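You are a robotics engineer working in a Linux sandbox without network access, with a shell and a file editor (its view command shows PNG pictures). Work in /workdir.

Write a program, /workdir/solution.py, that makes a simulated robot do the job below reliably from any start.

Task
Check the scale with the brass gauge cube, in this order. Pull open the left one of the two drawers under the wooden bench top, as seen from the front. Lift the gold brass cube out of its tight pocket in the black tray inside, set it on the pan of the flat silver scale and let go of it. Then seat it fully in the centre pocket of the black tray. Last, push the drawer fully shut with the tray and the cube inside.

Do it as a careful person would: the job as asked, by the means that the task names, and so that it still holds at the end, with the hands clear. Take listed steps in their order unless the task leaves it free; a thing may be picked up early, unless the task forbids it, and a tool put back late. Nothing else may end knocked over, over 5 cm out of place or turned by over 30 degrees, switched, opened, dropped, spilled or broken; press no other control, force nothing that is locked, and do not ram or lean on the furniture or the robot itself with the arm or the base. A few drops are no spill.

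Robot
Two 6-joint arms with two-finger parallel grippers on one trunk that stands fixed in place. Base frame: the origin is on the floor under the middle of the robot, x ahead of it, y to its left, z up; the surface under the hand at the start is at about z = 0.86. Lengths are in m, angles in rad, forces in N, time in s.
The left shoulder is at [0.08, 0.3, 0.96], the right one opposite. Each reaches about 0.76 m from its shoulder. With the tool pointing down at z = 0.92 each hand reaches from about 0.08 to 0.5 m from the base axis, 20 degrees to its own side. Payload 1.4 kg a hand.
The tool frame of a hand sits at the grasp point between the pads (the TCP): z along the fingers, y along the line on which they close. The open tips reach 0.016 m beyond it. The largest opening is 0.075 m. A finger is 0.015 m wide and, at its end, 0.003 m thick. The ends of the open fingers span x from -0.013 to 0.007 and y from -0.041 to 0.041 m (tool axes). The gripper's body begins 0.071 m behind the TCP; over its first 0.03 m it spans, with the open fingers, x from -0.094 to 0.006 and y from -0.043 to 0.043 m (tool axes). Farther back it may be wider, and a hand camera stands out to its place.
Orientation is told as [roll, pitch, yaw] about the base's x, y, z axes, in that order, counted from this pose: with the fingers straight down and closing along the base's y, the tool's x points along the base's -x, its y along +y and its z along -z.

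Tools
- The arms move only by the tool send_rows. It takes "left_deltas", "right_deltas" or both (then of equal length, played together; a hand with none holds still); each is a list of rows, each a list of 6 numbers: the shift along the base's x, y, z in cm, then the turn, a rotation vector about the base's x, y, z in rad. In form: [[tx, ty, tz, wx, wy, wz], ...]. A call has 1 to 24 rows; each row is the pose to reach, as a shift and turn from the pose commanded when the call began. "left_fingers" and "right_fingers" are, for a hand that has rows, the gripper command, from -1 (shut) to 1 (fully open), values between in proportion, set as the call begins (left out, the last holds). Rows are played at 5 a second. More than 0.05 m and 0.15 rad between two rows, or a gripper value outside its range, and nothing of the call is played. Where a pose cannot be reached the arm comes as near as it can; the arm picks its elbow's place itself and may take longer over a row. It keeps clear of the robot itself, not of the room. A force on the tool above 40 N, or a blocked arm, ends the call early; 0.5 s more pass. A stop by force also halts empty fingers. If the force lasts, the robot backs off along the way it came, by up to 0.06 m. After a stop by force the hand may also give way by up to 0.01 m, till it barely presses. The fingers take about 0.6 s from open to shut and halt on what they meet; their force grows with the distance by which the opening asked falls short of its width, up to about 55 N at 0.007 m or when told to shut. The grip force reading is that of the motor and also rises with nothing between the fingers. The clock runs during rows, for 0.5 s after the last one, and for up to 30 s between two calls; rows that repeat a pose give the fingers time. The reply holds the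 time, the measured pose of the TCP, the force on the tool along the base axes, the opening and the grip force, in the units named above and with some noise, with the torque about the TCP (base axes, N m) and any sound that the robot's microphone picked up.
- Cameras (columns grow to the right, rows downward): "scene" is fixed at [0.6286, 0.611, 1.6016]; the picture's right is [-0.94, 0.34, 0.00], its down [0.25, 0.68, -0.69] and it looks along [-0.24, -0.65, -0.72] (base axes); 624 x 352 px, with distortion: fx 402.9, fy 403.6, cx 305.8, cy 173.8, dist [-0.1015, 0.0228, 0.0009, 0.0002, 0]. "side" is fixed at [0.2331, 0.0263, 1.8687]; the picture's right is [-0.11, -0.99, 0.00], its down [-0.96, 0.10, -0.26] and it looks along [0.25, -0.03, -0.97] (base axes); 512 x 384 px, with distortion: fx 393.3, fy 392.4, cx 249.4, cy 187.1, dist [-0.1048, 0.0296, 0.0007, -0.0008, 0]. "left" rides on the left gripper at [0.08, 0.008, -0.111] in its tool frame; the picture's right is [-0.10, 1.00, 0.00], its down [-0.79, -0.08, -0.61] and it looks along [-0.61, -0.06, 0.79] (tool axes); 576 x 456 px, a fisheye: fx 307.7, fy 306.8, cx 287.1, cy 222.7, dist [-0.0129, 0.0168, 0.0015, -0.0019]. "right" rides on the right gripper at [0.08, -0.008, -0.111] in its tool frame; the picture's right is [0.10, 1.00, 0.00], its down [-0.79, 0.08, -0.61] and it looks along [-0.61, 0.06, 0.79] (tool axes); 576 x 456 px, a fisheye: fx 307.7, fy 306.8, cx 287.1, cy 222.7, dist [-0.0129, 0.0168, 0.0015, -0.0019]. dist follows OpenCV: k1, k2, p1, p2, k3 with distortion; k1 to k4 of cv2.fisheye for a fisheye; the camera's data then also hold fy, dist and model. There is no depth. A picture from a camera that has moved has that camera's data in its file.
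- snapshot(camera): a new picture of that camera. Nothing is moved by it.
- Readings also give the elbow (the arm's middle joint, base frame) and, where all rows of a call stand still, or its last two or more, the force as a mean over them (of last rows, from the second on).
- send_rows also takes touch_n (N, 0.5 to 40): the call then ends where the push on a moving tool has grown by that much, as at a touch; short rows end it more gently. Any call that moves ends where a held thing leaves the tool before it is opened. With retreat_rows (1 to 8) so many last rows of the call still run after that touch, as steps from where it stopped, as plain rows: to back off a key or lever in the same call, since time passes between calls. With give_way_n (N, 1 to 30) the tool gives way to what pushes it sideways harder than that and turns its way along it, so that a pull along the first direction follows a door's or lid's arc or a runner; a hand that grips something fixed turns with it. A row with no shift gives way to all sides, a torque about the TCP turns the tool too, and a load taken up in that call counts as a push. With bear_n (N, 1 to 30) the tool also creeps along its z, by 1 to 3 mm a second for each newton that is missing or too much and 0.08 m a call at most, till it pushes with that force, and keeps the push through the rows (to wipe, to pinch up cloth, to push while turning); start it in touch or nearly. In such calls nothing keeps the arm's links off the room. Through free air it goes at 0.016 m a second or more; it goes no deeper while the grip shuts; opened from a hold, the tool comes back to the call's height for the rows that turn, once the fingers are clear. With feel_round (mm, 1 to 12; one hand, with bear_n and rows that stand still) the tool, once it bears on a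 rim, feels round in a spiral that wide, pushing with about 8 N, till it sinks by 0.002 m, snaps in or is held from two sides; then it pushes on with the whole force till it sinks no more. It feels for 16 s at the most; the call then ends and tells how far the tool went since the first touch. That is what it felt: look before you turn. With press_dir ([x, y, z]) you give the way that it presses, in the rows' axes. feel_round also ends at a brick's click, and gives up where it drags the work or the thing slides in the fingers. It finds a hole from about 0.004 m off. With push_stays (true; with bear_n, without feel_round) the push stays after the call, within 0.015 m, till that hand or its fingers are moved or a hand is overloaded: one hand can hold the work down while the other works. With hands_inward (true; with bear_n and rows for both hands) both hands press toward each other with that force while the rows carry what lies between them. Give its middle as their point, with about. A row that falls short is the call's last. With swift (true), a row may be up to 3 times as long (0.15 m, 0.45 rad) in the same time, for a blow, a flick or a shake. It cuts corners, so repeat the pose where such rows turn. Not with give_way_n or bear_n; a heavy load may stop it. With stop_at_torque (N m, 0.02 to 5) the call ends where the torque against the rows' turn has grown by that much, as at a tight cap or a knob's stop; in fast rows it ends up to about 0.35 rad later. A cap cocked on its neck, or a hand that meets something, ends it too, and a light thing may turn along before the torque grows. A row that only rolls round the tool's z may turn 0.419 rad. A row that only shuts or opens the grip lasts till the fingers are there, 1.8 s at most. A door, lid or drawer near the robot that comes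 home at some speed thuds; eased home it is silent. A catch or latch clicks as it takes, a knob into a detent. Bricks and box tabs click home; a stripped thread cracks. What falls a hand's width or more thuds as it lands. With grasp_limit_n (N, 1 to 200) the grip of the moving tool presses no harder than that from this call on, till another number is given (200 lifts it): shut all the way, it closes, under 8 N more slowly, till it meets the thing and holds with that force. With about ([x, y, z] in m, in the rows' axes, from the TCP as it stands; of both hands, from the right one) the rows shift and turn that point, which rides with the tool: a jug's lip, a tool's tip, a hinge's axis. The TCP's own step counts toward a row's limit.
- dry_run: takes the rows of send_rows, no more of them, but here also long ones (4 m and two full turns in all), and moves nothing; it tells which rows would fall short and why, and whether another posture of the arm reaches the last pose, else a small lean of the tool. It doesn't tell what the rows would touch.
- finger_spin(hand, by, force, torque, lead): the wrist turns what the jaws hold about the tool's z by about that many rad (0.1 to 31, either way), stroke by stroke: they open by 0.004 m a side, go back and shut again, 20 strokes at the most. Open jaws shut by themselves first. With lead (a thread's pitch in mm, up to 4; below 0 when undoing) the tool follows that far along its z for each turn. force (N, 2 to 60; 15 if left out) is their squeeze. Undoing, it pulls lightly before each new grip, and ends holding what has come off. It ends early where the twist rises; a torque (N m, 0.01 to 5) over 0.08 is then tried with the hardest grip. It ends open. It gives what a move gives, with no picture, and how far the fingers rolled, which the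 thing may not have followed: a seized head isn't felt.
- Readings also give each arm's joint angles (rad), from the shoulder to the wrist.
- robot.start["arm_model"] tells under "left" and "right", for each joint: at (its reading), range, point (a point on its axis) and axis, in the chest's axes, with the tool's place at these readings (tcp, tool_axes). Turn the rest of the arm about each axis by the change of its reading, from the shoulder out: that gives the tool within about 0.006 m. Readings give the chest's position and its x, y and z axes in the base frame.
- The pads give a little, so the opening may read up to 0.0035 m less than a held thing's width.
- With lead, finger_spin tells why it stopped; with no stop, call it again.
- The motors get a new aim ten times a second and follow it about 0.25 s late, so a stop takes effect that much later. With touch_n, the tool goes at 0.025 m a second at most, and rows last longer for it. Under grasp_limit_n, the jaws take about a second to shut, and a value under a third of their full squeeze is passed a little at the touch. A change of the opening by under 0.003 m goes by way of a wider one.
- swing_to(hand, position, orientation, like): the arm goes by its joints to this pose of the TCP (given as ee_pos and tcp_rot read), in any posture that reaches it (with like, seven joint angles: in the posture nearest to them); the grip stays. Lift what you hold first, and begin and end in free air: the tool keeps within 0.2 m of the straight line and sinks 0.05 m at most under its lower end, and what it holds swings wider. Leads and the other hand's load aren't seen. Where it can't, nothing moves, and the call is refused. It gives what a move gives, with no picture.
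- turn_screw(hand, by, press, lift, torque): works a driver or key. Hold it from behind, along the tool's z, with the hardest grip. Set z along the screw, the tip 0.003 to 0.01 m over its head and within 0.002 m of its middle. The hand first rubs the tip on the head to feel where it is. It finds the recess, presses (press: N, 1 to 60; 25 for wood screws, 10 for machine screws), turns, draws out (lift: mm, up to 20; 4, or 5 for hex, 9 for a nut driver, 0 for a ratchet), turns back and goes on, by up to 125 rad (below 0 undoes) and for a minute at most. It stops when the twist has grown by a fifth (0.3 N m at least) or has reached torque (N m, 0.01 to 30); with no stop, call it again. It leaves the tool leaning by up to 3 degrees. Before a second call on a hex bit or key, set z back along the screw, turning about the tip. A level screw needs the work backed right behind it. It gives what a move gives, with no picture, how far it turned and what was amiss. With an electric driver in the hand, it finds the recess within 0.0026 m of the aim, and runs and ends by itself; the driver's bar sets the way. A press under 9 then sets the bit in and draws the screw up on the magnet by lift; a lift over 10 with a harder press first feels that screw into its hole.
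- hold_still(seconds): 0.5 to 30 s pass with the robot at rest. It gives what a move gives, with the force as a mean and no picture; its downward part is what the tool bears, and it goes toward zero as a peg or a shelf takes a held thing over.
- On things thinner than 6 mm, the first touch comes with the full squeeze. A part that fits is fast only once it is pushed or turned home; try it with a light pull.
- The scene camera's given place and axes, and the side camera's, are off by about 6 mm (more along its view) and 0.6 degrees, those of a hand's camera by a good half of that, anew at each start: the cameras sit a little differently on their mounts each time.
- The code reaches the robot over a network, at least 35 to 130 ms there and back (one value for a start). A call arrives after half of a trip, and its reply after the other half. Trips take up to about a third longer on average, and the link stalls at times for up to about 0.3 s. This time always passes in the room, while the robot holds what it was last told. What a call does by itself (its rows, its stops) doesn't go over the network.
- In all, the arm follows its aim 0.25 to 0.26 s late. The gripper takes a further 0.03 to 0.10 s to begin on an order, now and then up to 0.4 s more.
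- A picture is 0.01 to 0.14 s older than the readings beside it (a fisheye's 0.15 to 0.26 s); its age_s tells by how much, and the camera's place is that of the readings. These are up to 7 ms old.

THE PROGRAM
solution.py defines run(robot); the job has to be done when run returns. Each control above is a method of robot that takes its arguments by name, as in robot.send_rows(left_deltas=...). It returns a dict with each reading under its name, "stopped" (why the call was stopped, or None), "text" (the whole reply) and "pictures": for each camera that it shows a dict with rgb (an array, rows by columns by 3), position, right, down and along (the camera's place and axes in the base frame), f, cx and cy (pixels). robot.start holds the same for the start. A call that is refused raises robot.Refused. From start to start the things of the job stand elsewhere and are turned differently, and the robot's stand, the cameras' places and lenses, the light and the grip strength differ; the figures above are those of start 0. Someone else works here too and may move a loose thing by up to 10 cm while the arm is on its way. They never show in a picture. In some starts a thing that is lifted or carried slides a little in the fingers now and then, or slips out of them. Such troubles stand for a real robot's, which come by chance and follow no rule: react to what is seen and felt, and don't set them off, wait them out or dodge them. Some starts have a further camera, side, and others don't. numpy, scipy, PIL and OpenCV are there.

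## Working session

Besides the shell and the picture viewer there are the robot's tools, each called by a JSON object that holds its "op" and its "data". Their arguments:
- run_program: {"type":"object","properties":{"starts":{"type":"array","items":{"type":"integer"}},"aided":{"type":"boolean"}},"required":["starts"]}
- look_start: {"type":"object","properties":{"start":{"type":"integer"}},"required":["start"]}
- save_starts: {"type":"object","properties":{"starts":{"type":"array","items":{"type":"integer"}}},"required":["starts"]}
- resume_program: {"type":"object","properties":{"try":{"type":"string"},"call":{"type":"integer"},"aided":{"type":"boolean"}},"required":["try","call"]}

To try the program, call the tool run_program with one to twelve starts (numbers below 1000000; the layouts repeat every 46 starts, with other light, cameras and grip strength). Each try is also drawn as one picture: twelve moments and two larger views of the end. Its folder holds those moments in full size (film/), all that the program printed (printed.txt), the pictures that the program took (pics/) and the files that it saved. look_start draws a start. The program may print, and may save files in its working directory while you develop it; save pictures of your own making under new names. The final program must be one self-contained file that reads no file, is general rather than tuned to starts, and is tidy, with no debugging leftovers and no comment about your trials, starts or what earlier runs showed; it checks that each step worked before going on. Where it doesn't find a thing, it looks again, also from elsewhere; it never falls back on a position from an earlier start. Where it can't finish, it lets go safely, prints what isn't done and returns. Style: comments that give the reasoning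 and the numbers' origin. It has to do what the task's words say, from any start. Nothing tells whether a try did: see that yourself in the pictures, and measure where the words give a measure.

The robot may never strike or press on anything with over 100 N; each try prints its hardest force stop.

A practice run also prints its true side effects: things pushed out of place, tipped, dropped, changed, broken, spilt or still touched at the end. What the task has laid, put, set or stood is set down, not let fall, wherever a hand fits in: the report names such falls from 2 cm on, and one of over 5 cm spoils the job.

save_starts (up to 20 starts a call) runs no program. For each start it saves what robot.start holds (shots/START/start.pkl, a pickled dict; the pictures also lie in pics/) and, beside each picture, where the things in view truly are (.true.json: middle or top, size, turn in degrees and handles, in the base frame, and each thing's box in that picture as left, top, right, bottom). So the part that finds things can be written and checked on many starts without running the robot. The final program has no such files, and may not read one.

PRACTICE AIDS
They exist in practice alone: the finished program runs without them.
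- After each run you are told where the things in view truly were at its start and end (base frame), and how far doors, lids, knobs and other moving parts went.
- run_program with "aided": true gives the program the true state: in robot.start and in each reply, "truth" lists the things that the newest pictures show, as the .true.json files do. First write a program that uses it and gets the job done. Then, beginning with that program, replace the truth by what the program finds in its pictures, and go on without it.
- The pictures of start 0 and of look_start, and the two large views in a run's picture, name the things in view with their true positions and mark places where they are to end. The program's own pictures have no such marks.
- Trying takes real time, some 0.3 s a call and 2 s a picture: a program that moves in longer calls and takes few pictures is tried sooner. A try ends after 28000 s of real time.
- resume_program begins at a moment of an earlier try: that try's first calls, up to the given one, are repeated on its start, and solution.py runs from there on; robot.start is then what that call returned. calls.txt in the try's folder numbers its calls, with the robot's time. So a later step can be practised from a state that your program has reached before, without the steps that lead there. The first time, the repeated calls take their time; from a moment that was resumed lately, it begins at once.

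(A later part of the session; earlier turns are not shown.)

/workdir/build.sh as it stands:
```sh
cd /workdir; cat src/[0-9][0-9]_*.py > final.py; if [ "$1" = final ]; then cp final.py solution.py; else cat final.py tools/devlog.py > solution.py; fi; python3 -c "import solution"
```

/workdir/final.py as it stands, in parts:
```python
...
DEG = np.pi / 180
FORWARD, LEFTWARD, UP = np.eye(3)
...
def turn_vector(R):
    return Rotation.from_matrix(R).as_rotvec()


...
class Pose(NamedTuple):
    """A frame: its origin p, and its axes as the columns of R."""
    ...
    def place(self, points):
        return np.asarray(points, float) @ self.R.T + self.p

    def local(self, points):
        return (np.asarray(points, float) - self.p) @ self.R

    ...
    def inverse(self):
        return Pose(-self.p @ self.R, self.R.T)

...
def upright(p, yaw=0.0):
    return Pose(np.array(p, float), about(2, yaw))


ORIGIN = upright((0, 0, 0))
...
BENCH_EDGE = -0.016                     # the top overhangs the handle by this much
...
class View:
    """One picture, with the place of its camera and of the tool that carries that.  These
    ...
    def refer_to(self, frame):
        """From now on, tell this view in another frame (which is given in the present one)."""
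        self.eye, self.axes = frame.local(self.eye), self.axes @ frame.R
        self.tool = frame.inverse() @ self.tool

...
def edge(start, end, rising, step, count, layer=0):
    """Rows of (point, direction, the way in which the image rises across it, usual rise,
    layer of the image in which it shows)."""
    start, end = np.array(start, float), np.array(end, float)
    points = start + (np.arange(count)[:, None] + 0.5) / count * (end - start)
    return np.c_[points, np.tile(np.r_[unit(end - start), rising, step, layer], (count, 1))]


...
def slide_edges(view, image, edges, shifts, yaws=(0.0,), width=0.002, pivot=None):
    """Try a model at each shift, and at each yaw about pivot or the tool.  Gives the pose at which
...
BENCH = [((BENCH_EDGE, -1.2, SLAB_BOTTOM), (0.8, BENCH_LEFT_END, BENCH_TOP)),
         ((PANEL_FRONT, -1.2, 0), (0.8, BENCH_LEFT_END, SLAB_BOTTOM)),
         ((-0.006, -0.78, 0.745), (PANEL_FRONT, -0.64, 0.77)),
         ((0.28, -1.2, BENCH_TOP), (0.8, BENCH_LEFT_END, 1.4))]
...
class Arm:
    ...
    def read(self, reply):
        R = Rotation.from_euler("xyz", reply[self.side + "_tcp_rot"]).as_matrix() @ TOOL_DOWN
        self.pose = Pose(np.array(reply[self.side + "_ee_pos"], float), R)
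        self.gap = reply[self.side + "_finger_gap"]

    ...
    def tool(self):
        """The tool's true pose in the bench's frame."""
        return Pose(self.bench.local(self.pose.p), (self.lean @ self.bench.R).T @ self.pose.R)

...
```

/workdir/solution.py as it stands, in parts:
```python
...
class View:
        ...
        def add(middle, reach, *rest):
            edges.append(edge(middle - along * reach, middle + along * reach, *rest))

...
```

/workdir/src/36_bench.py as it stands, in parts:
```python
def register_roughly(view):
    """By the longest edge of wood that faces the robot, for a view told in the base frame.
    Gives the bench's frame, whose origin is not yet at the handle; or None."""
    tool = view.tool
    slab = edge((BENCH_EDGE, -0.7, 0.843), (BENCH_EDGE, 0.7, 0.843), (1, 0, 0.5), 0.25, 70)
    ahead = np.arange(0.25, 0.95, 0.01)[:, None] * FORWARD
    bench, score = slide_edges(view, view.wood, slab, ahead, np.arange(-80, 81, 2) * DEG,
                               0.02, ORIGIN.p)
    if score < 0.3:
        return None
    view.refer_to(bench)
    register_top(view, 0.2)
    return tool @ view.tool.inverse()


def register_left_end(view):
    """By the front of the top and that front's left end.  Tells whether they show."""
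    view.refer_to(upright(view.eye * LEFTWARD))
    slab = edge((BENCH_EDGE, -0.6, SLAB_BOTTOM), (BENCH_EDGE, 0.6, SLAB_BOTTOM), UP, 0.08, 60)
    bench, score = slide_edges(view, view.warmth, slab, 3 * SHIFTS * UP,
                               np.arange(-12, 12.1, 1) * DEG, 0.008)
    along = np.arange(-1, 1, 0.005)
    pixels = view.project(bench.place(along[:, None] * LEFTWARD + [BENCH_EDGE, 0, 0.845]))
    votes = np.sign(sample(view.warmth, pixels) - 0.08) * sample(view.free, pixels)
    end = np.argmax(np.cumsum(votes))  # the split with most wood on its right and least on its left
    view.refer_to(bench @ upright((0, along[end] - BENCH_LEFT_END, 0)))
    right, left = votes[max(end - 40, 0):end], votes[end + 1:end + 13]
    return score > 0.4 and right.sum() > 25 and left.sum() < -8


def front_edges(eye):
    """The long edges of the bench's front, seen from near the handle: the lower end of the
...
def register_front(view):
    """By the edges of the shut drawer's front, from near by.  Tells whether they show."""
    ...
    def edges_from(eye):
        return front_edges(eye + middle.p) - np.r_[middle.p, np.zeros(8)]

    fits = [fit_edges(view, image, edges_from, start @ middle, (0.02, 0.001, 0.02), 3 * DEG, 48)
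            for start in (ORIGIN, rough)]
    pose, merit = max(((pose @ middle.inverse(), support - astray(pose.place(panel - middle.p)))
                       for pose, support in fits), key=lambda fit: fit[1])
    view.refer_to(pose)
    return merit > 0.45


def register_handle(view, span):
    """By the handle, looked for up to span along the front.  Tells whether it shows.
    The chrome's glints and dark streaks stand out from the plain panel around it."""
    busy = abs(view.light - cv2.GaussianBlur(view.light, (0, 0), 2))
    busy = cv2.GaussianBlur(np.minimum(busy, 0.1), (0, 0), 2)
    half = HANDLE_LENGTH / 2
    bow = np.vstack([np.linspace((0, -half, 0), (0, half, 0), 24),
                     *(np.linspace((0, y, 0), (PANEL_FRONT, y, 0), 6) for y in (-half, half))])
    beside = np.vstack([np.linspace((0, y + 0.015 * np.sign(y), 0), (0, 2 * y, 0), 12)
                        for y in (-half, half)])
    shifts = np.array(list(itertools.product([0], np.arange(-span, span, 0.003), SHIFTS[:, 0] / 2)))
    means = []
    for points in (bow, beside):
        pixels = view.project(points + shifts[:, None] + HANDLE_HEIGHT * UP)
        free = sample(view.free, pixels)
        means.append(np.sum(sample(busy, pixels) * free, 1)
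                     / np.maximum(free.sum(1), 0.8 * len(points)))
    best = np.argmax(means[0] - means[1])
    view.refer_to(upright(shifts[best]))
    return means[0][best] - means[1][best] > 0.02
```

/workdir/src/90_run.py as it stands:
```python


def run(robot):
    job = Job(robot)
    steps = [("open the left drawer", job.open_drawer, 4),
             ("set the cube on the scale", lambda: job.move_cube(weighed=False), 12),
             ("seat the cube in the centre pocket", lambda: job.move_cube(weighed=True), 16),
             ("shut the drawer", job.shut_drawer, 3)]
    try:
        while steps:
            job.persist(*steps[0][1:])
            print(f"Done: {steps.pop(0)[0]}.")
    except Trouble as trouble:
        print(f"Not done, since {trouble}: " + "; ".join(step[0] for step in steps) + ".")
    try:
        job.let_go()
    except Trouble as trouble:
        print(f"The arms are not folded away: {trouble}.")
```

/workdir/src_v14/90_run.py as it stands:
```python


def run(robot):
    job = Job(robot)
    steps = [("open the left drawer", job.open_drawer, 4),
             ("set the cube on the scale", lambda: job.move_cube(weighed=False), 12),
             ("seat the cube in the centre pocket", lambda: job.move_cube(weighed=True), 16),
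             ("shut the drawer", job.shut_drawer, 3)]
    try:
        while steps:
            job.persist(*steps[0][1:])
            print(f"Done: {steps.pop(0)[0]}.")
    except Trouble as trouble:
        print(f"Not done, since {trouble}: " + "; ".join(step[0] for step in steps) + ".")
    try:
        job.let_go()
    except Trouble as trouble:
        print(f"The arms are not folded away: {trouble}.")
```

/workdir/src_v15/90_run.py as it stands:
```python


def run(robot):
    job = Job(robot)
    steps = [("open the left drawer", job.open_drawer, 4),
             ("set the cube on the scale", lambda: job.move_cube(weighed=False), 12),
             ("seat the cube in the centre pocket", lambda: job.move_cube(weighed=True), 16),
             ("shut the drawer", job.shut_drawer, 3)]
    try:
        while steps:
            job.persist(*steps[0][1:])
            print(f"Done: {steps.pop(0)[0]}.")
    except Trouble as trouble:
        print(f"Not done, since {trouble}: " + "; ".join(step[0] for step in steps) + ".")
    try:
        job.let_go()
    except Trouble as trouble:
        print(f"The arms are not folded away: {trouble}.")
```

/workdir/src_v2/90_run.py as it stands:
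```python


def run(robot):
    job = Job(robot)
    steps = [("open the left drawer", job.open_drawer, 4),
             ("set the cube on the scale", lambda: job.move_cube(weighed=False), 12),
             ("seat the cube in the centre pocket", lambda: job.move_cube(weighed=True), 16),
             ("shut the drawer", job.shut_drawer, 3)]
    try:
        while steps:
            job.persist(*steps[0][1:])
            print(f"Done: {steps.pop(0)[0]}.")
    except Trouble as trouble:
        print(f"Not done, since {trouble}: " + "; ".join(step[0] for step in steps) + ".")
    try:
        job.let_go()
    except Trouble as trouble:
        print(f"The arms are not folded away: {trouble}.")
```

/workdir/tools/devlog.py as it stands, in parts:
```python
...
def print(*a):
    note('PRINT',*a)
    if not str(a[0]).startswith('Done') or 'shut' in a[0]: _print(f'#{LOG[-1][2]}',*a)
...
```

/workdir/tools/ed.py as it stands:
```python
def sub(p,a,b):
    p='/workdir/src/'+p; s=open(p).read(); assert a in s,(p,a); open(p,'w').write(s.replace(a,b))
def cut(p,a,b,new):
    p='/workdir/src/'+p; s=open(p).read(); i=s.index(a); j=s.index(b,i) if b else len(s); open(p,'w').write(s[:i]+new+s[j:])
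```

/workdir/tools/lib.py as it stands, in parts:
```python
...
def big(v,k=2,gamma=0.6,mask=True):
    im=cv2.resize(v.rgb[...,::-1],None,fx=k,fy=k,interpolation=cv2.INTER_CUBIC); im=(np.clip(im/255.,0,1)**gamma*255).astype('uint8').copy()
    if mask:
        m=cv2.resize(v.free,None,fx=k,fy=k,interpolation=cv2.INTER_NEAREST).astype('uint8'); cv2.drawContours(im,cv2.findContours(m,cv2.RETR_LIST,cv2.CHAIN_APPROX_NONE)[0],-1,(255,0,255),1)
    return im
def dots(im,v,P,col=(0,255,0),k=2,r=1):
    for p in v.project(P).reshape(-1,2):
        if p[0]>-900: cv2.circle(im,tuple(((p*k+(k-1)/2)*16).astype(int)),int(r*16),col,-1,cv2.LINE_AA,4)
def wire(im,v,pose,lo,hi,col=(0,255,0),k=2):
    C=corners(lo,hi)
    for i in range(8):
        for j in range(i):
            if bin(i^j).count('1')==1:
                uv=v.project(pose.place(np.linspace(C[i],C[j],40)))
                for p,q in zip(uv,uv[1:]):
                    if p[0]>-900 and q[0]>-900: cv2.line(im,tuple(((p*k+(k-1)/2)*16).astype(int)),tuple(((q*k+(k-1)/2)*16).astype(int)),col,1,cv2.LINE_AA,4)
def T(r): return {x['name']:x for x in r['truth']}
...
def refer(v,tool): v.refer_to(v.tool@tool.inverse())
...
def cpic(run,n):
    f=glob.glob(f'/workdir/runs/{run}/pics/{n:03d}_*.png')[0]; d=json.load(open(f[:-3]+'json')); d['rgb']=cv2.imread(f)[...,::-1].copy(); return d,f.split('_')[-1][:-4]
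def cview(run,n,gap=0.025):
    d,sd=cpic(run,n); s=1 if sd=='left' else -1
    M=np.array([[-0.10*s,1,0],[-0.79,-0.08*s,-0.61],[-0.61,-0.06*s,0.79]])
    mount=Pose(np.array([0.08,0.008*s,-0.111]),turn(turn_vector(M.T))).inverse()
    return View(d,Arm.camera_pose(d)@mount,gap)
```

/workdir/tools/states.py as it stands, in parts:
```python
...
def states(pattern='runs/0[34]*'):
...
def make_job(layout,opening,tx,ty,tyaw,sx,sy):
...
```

View /tmp/ov.png

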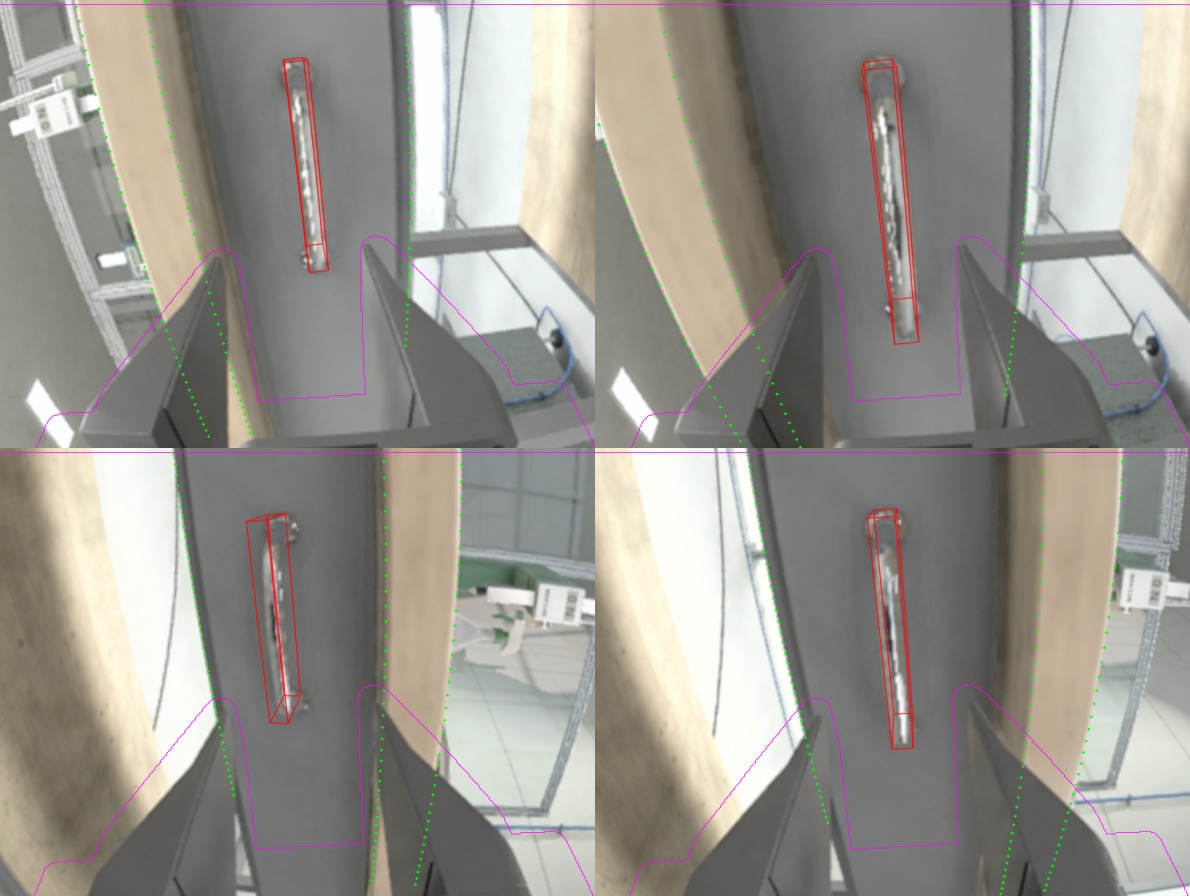

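```bash
cd /workdir && cat > /tmp/t_h4.py <<'E'
exec(open('/workdir/tools/states.py').read())
exec(open('/workdir/src/36_bench.py').read().replace('return merit > 0.45','return merit'))
out=[]
for d in sorted(glob.glob('/workdir/runs/05[78]*')+glob.glob('/workdir/runs/06[23]*'))[int(sys.argv[1])::2]:
    run=os.path.basename(d); B=make_job(int(run[9:])%46,0.4,-200,0,0,130,-190).arms[0].bench; prev=None
    ns=sorted(int(os.path.basename(f)[:3]) for f in glob.glob(d+'/pics/*t.png')); k=0
    for n in ns[2:]:
        v=cview(run,n,0.05); t0=B.inverse()@v.tool
        if t0.p[2]>0.86:
            if k: break
            continue
        k+=1; refer(v,Pose(t0.p+prev[0],prev[1].T@t0.R) if prev else t0)
        merit=register_front(v); t1=v.tool; register_handle(v,0.15); e=v.tool.p-t0.p
        out.append((int(run[9:]),n,merit,e[0]*1000,(v.tool.p-t1.p)[2]*1000,(e-prev[0])[0]*1000 if prev else 0)); prev=(e,t0.R@v.tool.R.T)
a=np.array(out); print(len(a),'merit',np.percentile(a[:,2],[0,5,50]).round(2),'x',np.percentile(a[:,3],[0,5,50,95,100]).round(),'zshift',np.percentile(abs(a[:,4]),[50,95,100]),'diff',np.percentile(abs(a[:,5]),[90,100]).round())
E
export OMP_NUM_THREADS=1 OPENBLAS_NUM_THREADS=1; python3 /tmp/t_h4.py 0 & python3 /tmp/t_h4.py 1; wait; ls runs/062_start1107/pics/*.png | tail -8 | xargs -n1 basename | tr '\n' ' '; python3 tools/pm.py 062_start1107 0.5 $(ls runs/062_start1107/pics/*.png | tail -6 | xargs -n1 basename | cut -c1-3)
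```

```text
50 merit [0.6  0.82 0.99] x [-20. -13.  -0.  16.  31.] zshift [ 2.    9.55 13.  ] diff [ 3. 23.]
50 merit [0.55 0.73 0.97] x [-22. -16.  -0.  10.  13.] zshift [ 3.    7.55 15.  ] diff [2. 8.]
156_right.png 162_right.png 164_right.png 171_right.png 173_right.png 176_right.png 178_right.png 180_right.png 
```

View /tmp/ov.png

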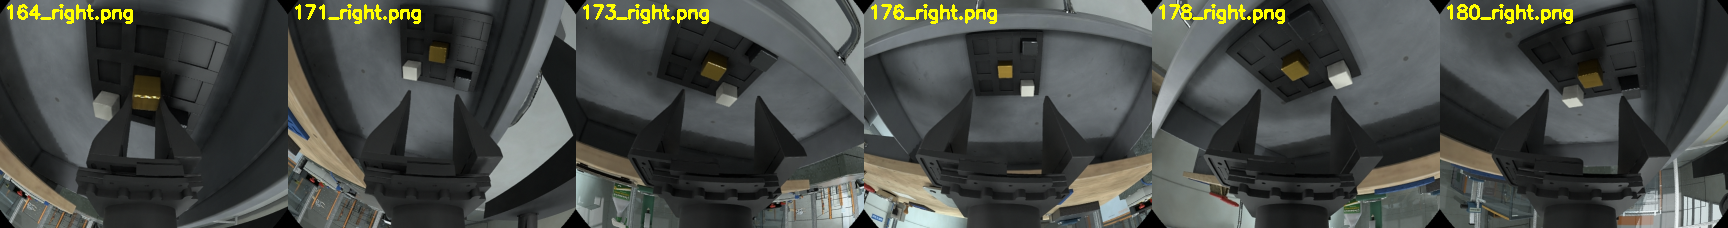

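```bash
cd /workdir && python3 - <<'E'
exec(open('tools/ed.py').read())
sub('90_run.py','job.open_drawer, 4)','job.open_drawer, 5)')
sub('90_run.py','weighed=False), 12)','weighed=False), 20)')
sub('90_run.py','weighed=True), 16)','weighed=True), 20)')
sub('90_run.py','''    steps = [(''','''    # With each step, its tries: the cube may need four legs each way, and a setback uses one too.
    steps = [(''')
E
cat > tools/tidy.py <<'E'
import ast,re
s=open('/workdir/solution.py').read()
print(len(s.split('\n')),'lines; long:',[i+1 for i,l in enumerate(s.split('\n')) if len(l)>100], 'trailing',[i+1 for i,l in enumerate(s.split('\n')) if l!=l.rstrip()])
t=ast.parse(s); names=set()
for n in ast.walk(t):
    if isinstance(n,(ast.FunctionDef,ast.ClassDef)): names.add(n.name)
    if isinstance(n,ast.Name) and isinstance(n.ctx,ast.Store): names.add(n.id)
    if isinstance(n,ast.arg): names.add(n.arg)
print('once:',[n for n in names if len(re.findall(r'\b'+re.escape(n)+r'\b',s))<2])
print([l for l in s.split('\n') if re.search(r'truth|pickle|open\(|imwrite|trial|earlier run|debug',l)])
E
sh build.sh final && python3 tools/tidy.py && rm -rf src_v16 && cp -r src src_v16 && cp solution.py solution_final_v16.py && md5sum solution.py; echo 'print([o for o in np.round(a,2).tolist() if o[2]<0.7 or o[3]>17 or abs(o[5])>10])' >> /tmp/t_h4.py; export OMP_NUM_THREADS=1 OPENBLAS_NUM_THREADS=1; python3 /tmp/t_h4.py 0 & python3 /tmp/t_h4.py 1; wait
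```

```text
1900 lines; long: [] trailing []
once: ['run', '__matmul__']
[]
021f06cb1aafa581e002175bbde64674  solution.py
50 merit [0.55 0.73 0.97] x [-22. -16.  -0.  10.  13.] zshift [ 3.    7.55 15.  ] diff [2. 8.]
[[1116.0, 8.0, 0.62, -11.25, -5.0, 0.0], [1116.0, 10.0, 0.55, -11.37, 3.0, -0.13]]
50 merit [0.6  0.82 0.99] x [-20. -13.  -0.  16.  31.] zshift [ 2.    9.55 13.  ] diff [ 3. 23.]
[[1089.0, 7.0, 0.99, 17.85, 1.0, 0.0], [1089.0, 10.0, 1.0, 18.5, 1.0, 0.66], [1107.0, 7.0, 1.0, 31.16, 5.0, 0.0], [1107.0, 13.0, 1.0, 10.43, -9.0, -20.73], [1107.0, 15.0, 0.98, -12.98, 4.0, -23.41], [1119.0, 7.0, 0.67, -0.33, -4.0, 0.0], [1119.0, 11.0, 0.6, 2.4, -4.0, 2.72]]
```

```bash
cd /workdir && cat > /tmp/t_h5.py <<'E'
exec(open('/workdir/tools/states.py').read())
ims=[]
for run,ns in (('062_start1107',(7,13,15)),('063_start1116',(10,))):
    B=make_job(int(run[9:])%46,0.4,-200,0,0,130,-190).arms[0].bench; prev=None
    for n in ns:
        v=cview(run,n,0.05); t0=B.inverse()@v.tool; refer(v,Pose(t0.p+prev[0],prev[1].T@t0.R) if prev else t0)
        register_front(v); im=big(v,2,0.6); dots(im,v,front_edges(v.eye)[:,:3],(0,255,0),2,1.6); wire(im,v,ORIGIN,(0,-.064,.752),(.037,.064,.764),(0,0,255),2); ims.append(im[:640,200:1000])
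        register_handle(v,0.15); e=v.tool.p-t0.p; prev=(e,t0.R@v.tool.R.T); print(n,cpic(run,n)[1],(e*1000).round(),(turn_vector(prev[1])/DEG).round(1),v.eye)
cv2.imwrite('/tmp/ov.png',cv2.resize(np.hstack(ims),None,fx=.55,fy=.55,interpolation=cv2.INTER_AREA))
E
python3 /tmp/t_h5.py
```

```text
7 left [ 31. -62. -25.] [-4.8 -4.3  1.3] [-0.1876  0.0453  0.773 ]
13 right [10. 15.  8.] [ 4.  -4.6  0. ] [-0.1861 -0.0329  0.8317]
15 right [-13.   7.   6.] [3.8 0.1 0.7] [-0.2118 -0.0833  0.7843]
10 right [-11.  -0.   5.] [-1.2  2.3 -0.3] [-0.0678 -0.2163  0.7825]
```

View /tmp/ov.png

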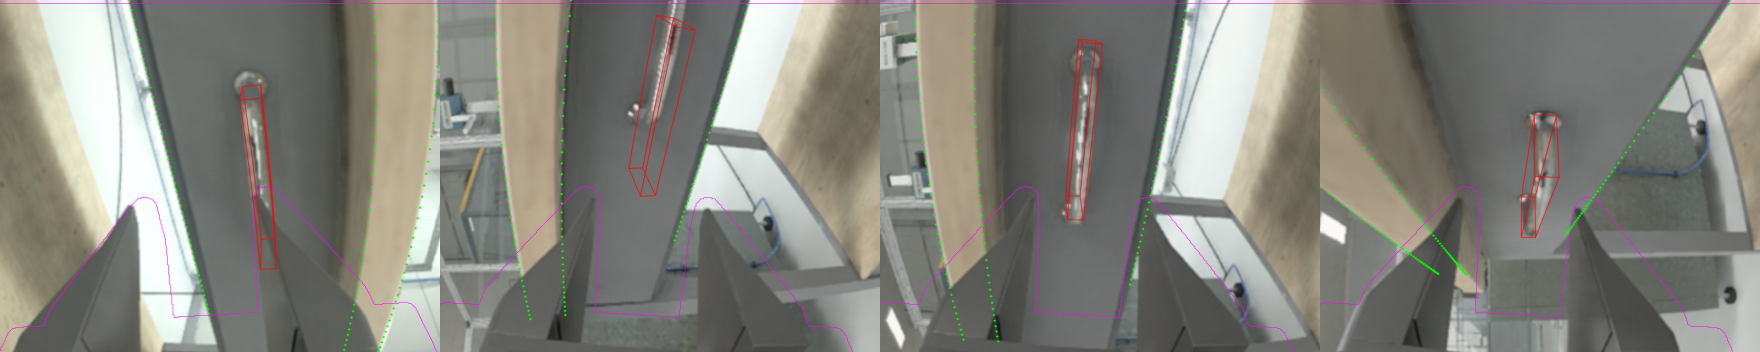

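```bash
cd /workdir && python3 - <<'E'
exec(open('tools/ed.py').read())
sub('36_bench.py','    return merit > 0.45','    return merit > 0.35  # the wood\'s lower edge may not show if its underside is lit')
E
sh build.sh final && python3 tools/tidy.py && rm -rf src_v16 && cp -r src src_v16 && cp solution.py solution_final_v16.py && md5sum solution.py
```

```text
1900 lines; long: [] trailing []
once: ['__matmul__', 'run']
[]
a1751f62f522edfd6052bb69cc5e32ec  solution.py
```

{"op": "run_program", "data": {"starts": [1120,1124,1125,1126,1127,1128,1129,1130,1131,1132,1133,1134]}}

```text
start 1120: the program ran to its end; ended at 367 s after 244 calls; force stops 1, the hardest at 40 N; side effects: none; picture: runs/064_start1120/film.png
truly, at the start (base frame, m): left inspection bench drawer middle [0.819, 0.184, 0.737], slid to 0.0 (shut 0.0, open 0.445); parts scale pan top [0.768, 0.0, 0.878], turned -90.0 degrees; hand brush middle [0.68, -0.43, 0.899], turned -87.0 degrees; parts scale tare button middle [0.664, -0.055, 0.879], slid to -0.0 (shut 0.0, open 0.002)
truly, at the end (base frame, m): left inspection bench drawer middle [0.819, 0.184, 0.737], slid to -0.0 (shut 0.0, open 0.445); brass cube middle [0.955, 0.03, 0.727], turned 5.0 degrees; parts scale pan top [0.768, 0.0, 0.878], turned -90.0 degrees
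truly, parts that move: left inspection bench drawer slides from 0 (shut) to 445 (open) mm: 0 at the start, 0 to 445 on the way, -0 at the end; parts scale tare button slides from 0 (shut) to 2 (open) mm: -0 at the start, -0 to -0 on the way, -0 at the end; press ram slides from 0 (shut) to 38 (open) mm: -0 at the start, -0 to -0 on the way, -0 at the end; press lever turns from 0 (shut) to 90 (open) degrees: -0 at the start, -0 to -0 on the way, -0 at the end
Done: open the left drawer.
Setback: the cube is not where it was.
Done: set the cube on the scale.
Done: seat the cube in the centre pocket.
Done: shut the drawer.

start 1124: the program ran to its end; ended at 198 s after 132 calls; force stops 0; side effects: none; picture: runs/064_start1124/film.png
truly, at the start (base frame, m): left inspection bench drawer middle [0.851, -0.237, 0.737], slid to 0.0 (shut 0.0, open 0.445); parts scale pan top [0.684, -0.331, 0.878], turned -135.0 degrees; parts scale tare button middle [0.572, -0.296, 0.879], slid to -0.0 (shut 0.0, open 0.002); hand brush middle [0.318, -0.573, 0.899], turned -132.0 degrees; parts scale middle [0.672, -0.318, 0.869], turned -135.0 degrees
truly, at the end (base frame, m): left inspection bench drawer middle [0.851, -0.237, 0.737], slid to -0.0 (shut 0.0, open 0.445); parts scale pan top [0.684, -0.331, 0.878], turned -135.0 degrees; hand brush middle [0.318, -0.573, 0.899], turned -132.0 degrees; parts scale tare button middle [0.572, -0.296, 0.879], slid to -0.0 (shut 0.0, open 0.002)
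truly, parts that move: left inspection bench drawer slides from 0 (shut) to 445 (open) mm: 0 at the start, 0 to 407.8 on the way, -0 at the end; parts scale tare button slides from 0 (shut) to 2 (open) mm: -0 at the start, -0 to -0 on the way, -0 at the end; press ram slides from 0 (shut) to 38 (open) mm: -0 at the start, -0 to -0 on the way, -0 at the end; press lever turns from 0 (shut) to 90 (open) degrees: -0 at the start, -0 to -0 on the way, -0 at the end
Done: open the left drawer.
Done: set the cube on the scale.
Done: seat the cube in the centre pocket.
Done: shut the drawer.

start 1125: the program ran to its end; ended at 290 s after 202 calls; force stops 0; side effects: none; picture: runs/064_start1125/film.png
truly, at the start (base frame, m): left inspection bench drawer middle [0.819, -0.016, 0.737], slid to 0.0 (shut 0.0, open 0.445); parts scale pan top [0.768, -0.2, 0.878], turned -90.0 degrees; parts scale tare button middle [0.664, -0.255, 0.879], slid to -0.0 (shut 0.0, open 0.002)
truly, at the end (base frame, m): left inspection bench drawer middle [0.819, -0.016, 0.737], slid to -0.0 (shut 0.0, open 0.445); parts scale pan top [0.768, -0.2, 0.878], turned -90.0 degrees
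truly, parts that move: left inspection bench drawer slides from 0 (shut) to 445 (open) mm: 0 at the start, 0 to 368.5 on the way, -0 at the end; parts scale tare button slides from 0 (shut) to 2 (open) mm: -0 at the start, -0 to -0 on the way, -0 at the end; press ram slides from 0 (shut) to 38 (open) mm: -0 at the start, -0 to -0 on the way, -0 at the end; press lever turns from 0 (shut) to 90 (open) degrees: -0 at the start, -0 to -0 on the way, -0 at the end; right inspection bench drawer slides from 0 (shut) to 445 (open) mm: 0 at the start, 0 to 0 on the way, 0 at the end
Done: open the left drawer.
Done: set the cube on the scale.
Done: seat the cube in the centre pocket.
Done: shut the drawer.

start 1126: the program ran to its end; ended at 279 s after 187 calls; force stops 0; side effects: none; picture: runs/064_start1126/film.png
truly, at the start (base frame, m): left inspection bench drawer middle [0.869, 0.034, 0.737], slid to 0.0 (shut 0.0, open 0.445); parts scale pan top [0.818, -0.15, 0.878], turned -90.0 degrees; parts scale tare button middle [0.714, -0.205, 0.879], slid to -0.0 (shut 0.0, open 0.002)
truly, at the end (base frame, m): left inspection bench drawer middle [0.869, 0.034, 0.737], slid to -0.0 (shut 0.0, open 0.445); brass cube middle [0.845, -0.086, 0.727], turned 90.0 degrees; parts scale pan top [0.818, -0.15, 0.878], turned -90.0 degrees
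truly, parts that move: left inspection bench drawer slides from 0 (shut) to 445 (open) mm: 0 at the start, 0 to 417.1 on the way, -0 at the end; parts scale tare button slides from 0 (shut) to 2 (open) mm: -0 at the start, -0 to -0 on the way, -0 at the end; press ram slides from 0 (shut) to 38 (open) mm: -0 at the start, -0 to -0 on the way, -0 at the end
Done: open the left drawer.
Done: set the cube on the scale.
Done: seat the cube in the centre pocket.
Done: shut the drawer.

start 1127: the program ran to its end; ended at 184 s after 111 calls; force stops 0; side effects: none; picture: runs/064_start1127/film.png
truly, at the start (base frame, m): left inspection bench drawer middle [0.78, -0.167, 0.737], slid to 0.0 (shut 0.0, open 0.445); parts scale pan top [0.614, -0.26, 0.878], turned -135.0 degrees; hand brush middle [0.247, -0.502, 0.899], turned -132.0 degrees; inspection card middle [0.467, -0.636, 0.86], turned -131.0 degrees; right inspection bench drawer middle [0.28, -0.667, 0.737], slid to 0.0 (shut 0.0, open 0.445); parts scale tare button middle [0.501, -0.226, 0.879], slid to -0.0 (shut 0.0, open 0.002); reject dish middle [0.396, -0.792, 0.881], turned -135.0 degrees; microfibre cloth middle [0.06, -0.812, 0.863]; parts scale middle [0.601, -0.247, 0.869], turned -135.0 degrees
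truly, at the end (base frame, m): left inspection bench drawer middle [0.78, -0.167, 0.737], slid to -0.0 (shut 0.0, open 0.445); parts scale pan top [0.614, -0.26, 0.878], turned -135.0 degrees; hand brush middle [0.247, -0.502, 0.899], turned -132.0 degrees; inspection card middle [0.467, -0.636, 0.86], turned -131.0 degrees; parts scale tare button middle [0.501, -0.226, 0.879], slid to -0.0 (shut 0.0, open 0.002); right inspection bench drawer middle [0.28, -0.667, 0.737], slid to 0.0 (shut 0.0, open 0.445)
truly, parts that move: left inspection bench drawer slides from 0 (shut) to 445 (open) mm: 0 at the start, 0 to 334.5 on the way, -0 at the end; right inspection bench drawer slides from 0 (shut) to 445 (open) mm: 0 at the start, 0 to 0 on the way, 0 at the end; parts scale tare button slides from 0 (shut) to 2 (open) mm: -0 at the start, -0 to -0 on the way, -0 at the end; press ram slides from 0 (shut) to 38 (open) mm: -0 at the start, -0 to -0 on the way, -0 at the end; press lever turns from 0 (shut) to 90 (open) degrees: -0 at the start, -0 to -0 on the way, -0 at the end
Done: open the left drawer.
Done: set the cube on the scale.
Done: seat the cube in the centre pocket.
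Done: shut the drawer.

start 1128: the program ran to its end; ended at 195 s after 118 calls; force stops 1, the hardest at 40 N; side effects: none; picture: runs/064_start1128/film.png
truly, at the start (base frame, m): left inspection bench drawer middle [0.851, -0.167, 0.737], slid to 0.0 (shut 0.0, open 0.445); parts scale pan top [0.684, -0.26, 0.878], turned -135.0 degrees; parts scale tare button middle [0.572, -0.226, 0.879], slid to -0.0 (shut 0.0, open 0.002); hand brush middle [0.318, -0.502, 0.899], turned -132.0 degrees
truly, at the end (base frame, m): left inspection bench drawer middle [0.851, -0.167, 0.737], slid to -0.0 (shut 0.0, open 0.445); parts scale pan top [0.684, -0.26, 0.878], turned -135.0 degrees; hand brush middle [0.318, -0.502, 0.899], turned -132.0 degrees; inspection card middle [0.537, -0.636, 0.86], turned -131.0 degrees; right inspection bench drawer middle [0.35, -0.667, 0.737], slid to 0.0 (shut 0.0, open 0.445)
truly, parts that move: left inspection bench drawer slides from 0 (shut) to 445 (open) mm: 0 at the start, 0 to 425.5 on the way, -0 at the end; parts scale tare button slides from 0 (shut) to 2 (open) mm: -0 at the start, -0 to -0 on the way, -0 at the end; right inspection bench drawer slides from 0 (shut) to 445 (open) mm: 0 at the start, 0 to 0 on the way, 0 at the end; press ram slides from 0 (shut) to 38 (open) mm: -0 at the start, -0 to -0 on the way, -0 at the end; press lever turns from 0 (shut) to 90 (open) degrees: -0 at the start, -0 to -0 on the way, -0 at the end
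Done: open the left drawer.
Done: set the cube on the scale.
Done: seat the cube in the centre pocket.
Done: shut the drawer.

start 1129: the program ran to its end; ended at 51 s after 49 calls; force stops 0; side effects: none; picture: runs/064_start1129/film.png
truly, at the start (base frame, m): left inspection bench drawer middle [0.851, -0.167, 0.737], slid to 0.0 (shut 0.0, open 0.445); parts scale pan top [0.684, -0.26, 0.878], turned -135.0 degrees; parts scale tare button middle [0.572, -0.226, 0.879], slid to -0.0 (shut 0.0, open 0.002); hand brush middle [0.318, -0.502, 0.899], turned -132.0 degrees; parts scale middle [0.672, -0.247, 0.869], turned -135.0 degrees; inspection card middle [0.537, -0.636, 0.86], turned -131.0 degrees; right inspection bench drawer middle [0.35, -0.667, 0.737], slid to 0.0 (shut 0.0, open 0.445)
truly, at the end (base frame, m): left inspection bench drawer middle [0.851, -0.167, 0.737], slid to 0.0 (shut 0.0, open 0.445); parts scale pan top [0.684, -0.26, 0.878], turned -135.0 degrees; hand brush middle [0.318, -0.502, 0.899], turned -132.0 degrees; inspection card middle [0.537, -0.636, 0.86], turned -131.0 degrees
truly, parts that move: left inspection bench drawer slides from 0 (shut) to 445 (open) mm: 0 at the start, 0 to 0 on the way, 0 at the end; parts scale tare button slides from 0 (shut) to 2 (open) mm: -0 at the start, -0 to -0 on the way, -0 at the end; right inspection bench drawer slides from 0 (shut) to 445 (open) mm: 0 at the start, 0 to 0 on the way, 0 at the end
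Setback: the bench's left drawer does not show.
Setback: the bench's left drawer does not show.
Setback: the bench's left drawer does not show.
Setback: the bench's left drawer does not show.
Setback: the bench's left drawer does not show.
Not done, since the bench's left drawer does not show: open the left drawer; set the cube on the scale; seat the cube in the centre pocket; shut the drawer.

start 1130: the program ran to its end; ended at 236 s after 160 calls; force stops 0; side effects: none; picture: runs/064_start1130/film.png
truly, at the start (base frame, m): left inspection bench drawer middle [0.819, -0.016, 0.737], slid to 0.0 (shut 0.0, open 0.445); parts scale pan top [0.768, -0.2, 0.878], turned -90.0 degrees; parts scale tare button middle [0.664, -0.255, 0.879], slid to -0.0 (shut 0.0, open 0.002)
truly, at the end (base frame, m): left inspection bench drawer middle [0.819, -0.016, 0.737], slid to -0.0 (shut 0.0, open 0.445); brass cube middle [0.792, -0.072, 0.727], turned -89.0 degrees; parts scale pan top [0.768, -0.2, 0.878], turned -90.0 degrees
truly, parts that move: left inspection bench drawer slides from 0 (shut) to 445 (open) mm: 0 at the start, 0 to 350.4 on the way, -0 at the end; parts scale tare button slides from 0 (shut) to 2 (open) mm: -0 at the start, -0 to -0 on the way, -0 at the end; press ram slides from 0 (shut) to 38 (open) mm: -0 at the start, -0 to -0 on the way, -0 at the end; press lever turns from 0 (shut) to 90 (open) degrees: -0 at the start, -0 to -0 on the way, -0 at the end
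Done: open the left drawer.
Done: set the cube on the scale.
Done: seat the cube in the centre pocket.
Done: shut the drawer.

start 1131: the program ran to its end; ended at 196 s after 119 calls; force stops 0; side effects: none; picture: runs/064_start1131/film.png
truly, at the start (base frame, m): left inspection bench drawer middle [0.816, -0.131, 0.737], slid to 0.0 (shut 0.0, open 0.445); parts scale pan top [0.649, -0.225, 0.878], turned -135.0 degrees; parts scale tare button middle [0.537, -0.19, 0.879], slid to -0.0 (shut 0.0, open 0.002); hand brush middle [0.283, -0.467, 0.899], turned -132.0 degrees; parts scale middle [0.636, -0.212, 0.869], turned -135.0 degrees; inspection card middle [0.502, -0.601, 0.86], turned -131.0 degrees; right inspection bench drawer middle [0.315, -0.632, 0.737], slid to 0.0 (shut 0.0, open 0.445)
truly, at the end (base frame, m): left inspection bench drawer middle [0.816, -0.131, 0.737], slid to -0.0 (shut 0.0, open 0.445); parts scale pan top [0.649, -0.225, 0.878], turned -135.0 degrees; hand brush middle [0.283, -0.467, 0.899], turned -132.0 degrees; inspection card middle [0.502, -0.601, 0.86], turned -131.0 degrees; right inspection bench drawer middle [0.315, -0.632, 0.737], slid to 0.0 (shut 0.0, open 0.445); reject dish middle [0.431, -0.757, 0.881], turned -135.0 degrees; microfibre cloth middle [0.096, -0.777, 0.863]
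truly, parts that move: left inspection bench drawer slides from 0 (shut) to 445 (open) mm: 0 at the start, 0 to 416.4 on the way, -0 at the end; parts scale tare button slides from 0 (shut) to 2 (open) mm: -0 at the start, -0 to -0 on the way, -0 at the end; right inspection bench drawer slides from 0 (shut) to 445 (open) mm: 0 at the start, 0 to 0 on the way, 0 at the end; press ram slides from 0 (shut) to 38 (open) mm: -0 at the start, -0 to -0 on the way, -0 at the end; press lever turns from 0 (shut) to 90 (open) degrees: -0 at the start, -0 to -0 on the way, -0 at the end
Done: open the left drawer.
Done: set the cube on the scale.
Done: seat the cube in the centre pocket.
Done: shut the drawer.

start 1132: the program ran to its end; ended at 236 s after 156 calls; force stops 0; side effects: none; picture: runs/064_start1132/film.png
truly, at the start (base frame, m): left inspection bench drawer middle [0.819, -0.116, 0.737], slid to 0.0 (shut 0.0, open 0.445); parts scale pan top [0.768, -0.3, 0.878], turned -90.0 degrees; parts scale tare button middle [0.664, -0.355, 0.879], slid to -0.0 (shut 0.0, open 0.002)
truly, at the end (base frame, m): left inspection bench drawer middle [0.819, -0.116, 0.737], slid to -0.0 (shut 0.0, open 0.445); parts scale pan top [0.768, -0.3, 0.878], turned -90.0 degrees
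truly, parts that move: left inspection bench drawer slides from 0 (shut) to 445 (open) mm: 0 at the start, 0 to 320 on the way, -0 at the end; parts scale tare button slides from 0 (shut) to 2 (open) mm: -0 at the start, -0 to -0 on the way, -0 at the end; press ram slides from 0 (shut) to 38 (open) mm: -0 at the start, -0 to -0 on the way, -0 at the end; press lever turns from 0 (shut) to 90 (open) degrees: -0 at the start, -0 to -0 on the way, -0 at the end
Done: open the left drawer.
Setback: the tray has been moved.
Setback: the scale has been moved.
Done: set the cube on the scale.
Done: seat the cube in the centre pocket.
Done: shut the drawer.

start 1133: the program ran to its end; ended at 199 s after 121 calls; force stops 0; side effects: none; picture: runs/064_start1133/film.png
truly, at the start (base frame, m): left inspection bench drawer middle [0.78, -0.237, 0.737], slid to 0.0 (shut 0.0, open 0.445); parts scale pan top [0.614, -0.331, 0.878], turned -135.0 degrees; parts scale tare button middle [0.501, -0.296, 0.879], slid to -0.0 (shut 0.0, open 0.002); parts scale middle [0.601, -0.318, 0.869], turned -135.0 degrees; hand brush middle [0.247, -0.573, 0.899], turned -132.0 degrees
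truly, at the end (base frame, m): left inspection bench drawer middle [0.78, -0.237, 0.737], slid to -0.0 (shut 0.0, open 0.445); brass cube middle [0.771, -0.437, 0.727], turned -136.0 degrees; parts scale pan top [0.614, -0.331, 0.878], turned -135.0 degrees; hand brush middle [0.247, -0.573, 0.899], turned -132.0 degrees; parts scale tare button middle [0.501, -0.296, 0.879], slid to -0.0 (shut 0.0, open 0.002); inspection card middle [0.467, -0.707, 0.86], turned -131.0 degrees; parts scale middle [0.601, -0.318, 0.869], turned -135.0 degrees
truly, parts that move: left inspection bench drawer slides from 0 (shut) to 445 (open) mm: 0 at the start, 0 to 379.8 on the way, -0 at the end; parts scale tare button slides from 0 (shut) to 2 (open) mm: -0 at the start, -0 to -0 on the way, -0 at the end; press ram slides from 0 (shut) to 38 (open) mm: -0 at the start, -0 to -0 on the way, -0 at the end; press lever turns from 0 (shut) to 90 (open) degrees: -0 at the start, -0 to -0 on the way, -0 at the end
Done: open the left drawer.
Done: set the cube on the scale.
Done: seat the cube in the centre pocket.
Done: shut the drawer.

start 1134: the program ran to its end; ended at 255 s after 156 calls; force stops 0; side effects: none; picture: runs/064_start1134/film.png
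truly, at the start (base frame, m): left inspection bench drawer middle [0.78, -0.167, 0.737], slid to 0.0 (shut 0.0, open 0.445); parts scale pan top [0.614, -0.26, 0.878], turned -135.0 degrees; parts scale tare button middle [0.501, -0.226, 0.879], slid to -0.0 (shut 0.0, open 0.002); parts scale middle [0.601, -0.247, 0.869], turned -135.0 degrees; hand brush middle [0.247, -0.502, 0.899], turned -132.0 degrees; inspection card middle [0.467, -0.636, 0.86], turned -131.0 degrees; right inspection bench drawer middle [0.28, -0.667, 0.737], slid to 0.0 (shut 0.0, open 0.445); blue cube tray middle [0.771, -0.064, 0.865], turned -135.0 degrees
truly, at the end (base frame, m): left inspection bench drawer middle [0.78, -0.167, 0.737], slid to -0.0 (shut 0.0, open 0.445); brass cube middle [0.77, -0.137, 0.727], turned 44.0 degrees; parts scale pan top [0.614, -0.26, 0.878], turned -135.0 degrees; black sample tray middle centre pocket top [0.771, -0.138, 0.715], turned -135.0 degrees; hand brush middle [0.247, -0.502, 0.899], turned -132.0 degrees; inspection card middle [0.467, -0.636, 0.86], turned -131.0 degrees; parts scale tare button middle [0.501, -0.226, 0.879], slid to -0.0 (shut 0.0, open 0.002); right inspection bench drawer middle [0.28, -0.667, 0.737], slid to 0.0 (shut 0.0, open 0.445); reject dish middle [0.396, -0.792, 0.881], turned -135.0 degrees
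truly, parts that move: left inspection bench drawer slides from 0 (shut) to 445 (open) mm: 0 at the start, 0 to 354.5 on the way, -0 at the end; parts scale tare button slides from 0 (shut) to 2 (open) mm: -0 at the start, -0 to -0 on the way, -0 at the end; right inspection bench drawer slides from 0 (shut) to 445 (open) mm: 0 at the start, 0 to 0 on the way, 0 at the end; press ram slides from 0 (shut) to 38 (open) mm: -0 at the start, -0 to -0 on the way, -0 at the end; press lever turns from 0 (shut) to 90 (open) degrees: -0 at the start, -0 to -0 on the way, -0 at the end
Done: open the left drawer.
Done: set the cube on the scale.
Done: seat the cube in the centre pocket.
Done: shut the drawer.
```

```bash
cd /workdir && cat > /tmp/t_b.py <<'E'
exec(open('/workdir/tools/states.py').read())
src=open('/workdir/src/36_bench.py').read()
exec(src.replace('return score > 0.4 and right.sum() > 25 and left.sum() < -8','return round(score,2),right.sum(),left.sum()').replace('return means[0][best] - means[1][best] > 0.02','return means[0][best] - means[1][best]').replace('if score < 0.3:','print("rough",score)\n    if score < 0.3:'))
run='064_start1129'; B=make_job(1129%46,0.4,-200,0,0,130,-190).arms[0].bench
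bench=register_roughly(View(cpic(run,1)[0])); print('true',B.p,B.yaw/DEG,'found',bench and (B.local(bench.p),bench.yaw/DEG))
ns=sorted(int(os.path.basename(f)[:3]) for f in glob.glob(f'/workdir/runs/{run}/pics/*left.png'))[1:5]; ims=[]
for n in ns:
    v=cview(run,n,0.075); t0=B.inverse()@v.tool; v.refer_to(bench)
    a=register_left_end(v); e=v.tool.p-t0.p; b=register_handle(v,0.12); print(n,a,e,b,v.tool.p-t0.p)
    im=big(v,1,0.8); wire(im,v,ORIGIN,(0,-.064,.752),(.037,.064,.764),(0,0,255),1); wire(im,v,ORIGIN,*BENCH[0],(0,255,0),1); ims.append(im)
    if n==ns[0]: ims.append(np.dstack([np.uint8(np.clip(v.warmth*800+80,0,255))]*3))
cv2.imwrite('/tmp/ov.png',np.hstack(ims[:3]))
E
python3 /tmp/t_b.py
```

```text
rough 0.7063199741683922
true [ 0.714 -0.03   0.   ] -45.0 found (array([-0.9278,  0.1849,  0.    ]), np.float64(76.0))
6 (0.05, np.float32(0.0), np.float32(-12.0)) [0.0513 1.4694 0.06  ] 0.005950678 [0.0513 1.3524 0.062 ]
8 (0.06, np.float32(0.0), np.float32(0.0)) [-0.01    1.4673  0.042 ] 0.0 [-0.01    1.5873  0.062 ]
10 (0.05, np.float32(0.0), np.float32(-12.0)) [ 0.1097  1.4429 -0.12  ] 0.009392669 [ 0.1097  1.3349 -0.11  ]
13 (0.06, np.float32(0.0), np.float32(-12.0)) [ 0.1105  1.3976 -0.048 ] 0.0010300409 [ 0.1105  1.3316 -0.044 ]
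```

View /tmp/ov.png

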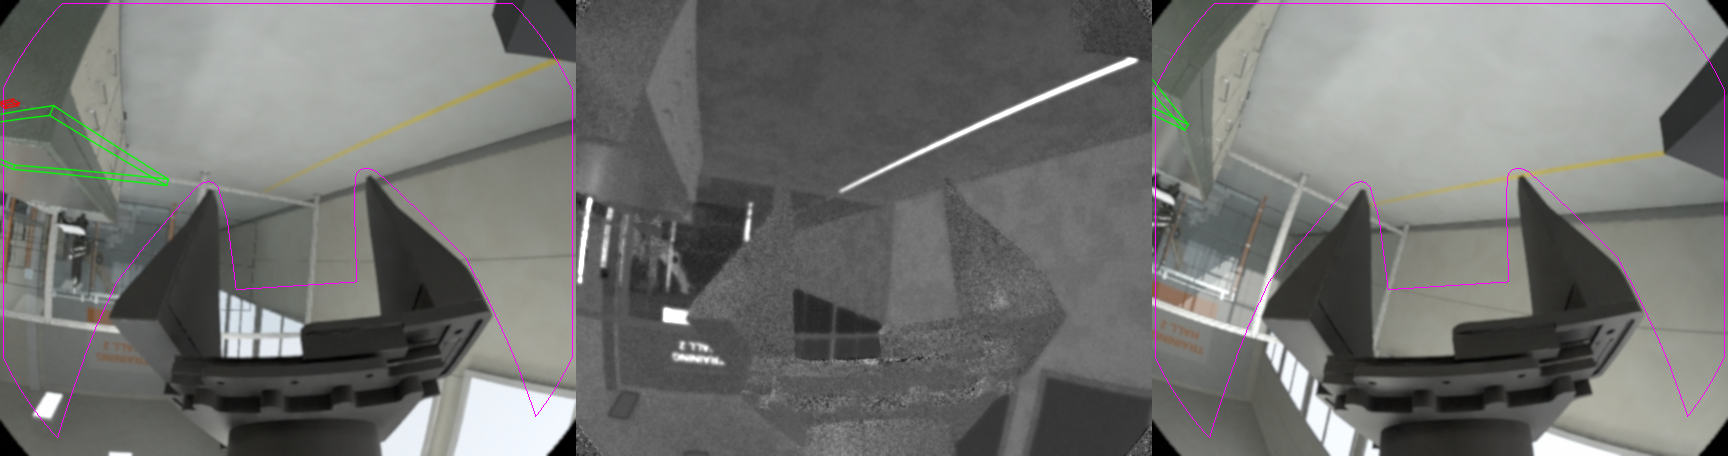

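```bash
cd /workdir && cat > /tmp/t_b2.py <<'E'
exec(open('/workdir/tools/states.py').read())
run='064_start1129'; B=make_job(1129%46,0.4,-200,0,0,130,-190).arms[0].bench
bench=register_roughly(View(cpic(run,1)[0])); v=View(cpic(run,1)[0]); print(v.eye)
slab = edge((BENCH_EDGE, -0.7, 0.843), (BENCH_EDGE, 0.7, 0.843), (1, 0, 0.5), 0.25, 70)
B0=B@upright(B.local([0,0,0])*LEFTWARD)
im=big(v,1,0.8); dots(im,v,bench.place(slab[:,:3]),(0,0,255),1,2); dots(im,v,B0.place(slab[:,:3]),(0,255,0),1,2)
print(slide_edges(v, v.wood, slab, np.arange(0.25, 0.95, 0.01)[:, None] * FORWARD, np.arange(-50, -40, 2) * DEG,0.02, ORIGIN.p)[1])
cv2.imwrite('/tmp/ov.png',np.hstack([im,np.dstack([np.uint8(np.clip((v.wood-3.1)*160,0,255))]*3)]))
E
python3 /tmp/t_b2.py; ls shots | wc -l
```

```text
[-0.2263  0.7789  1.6701]
0.6853708434078937
60
```

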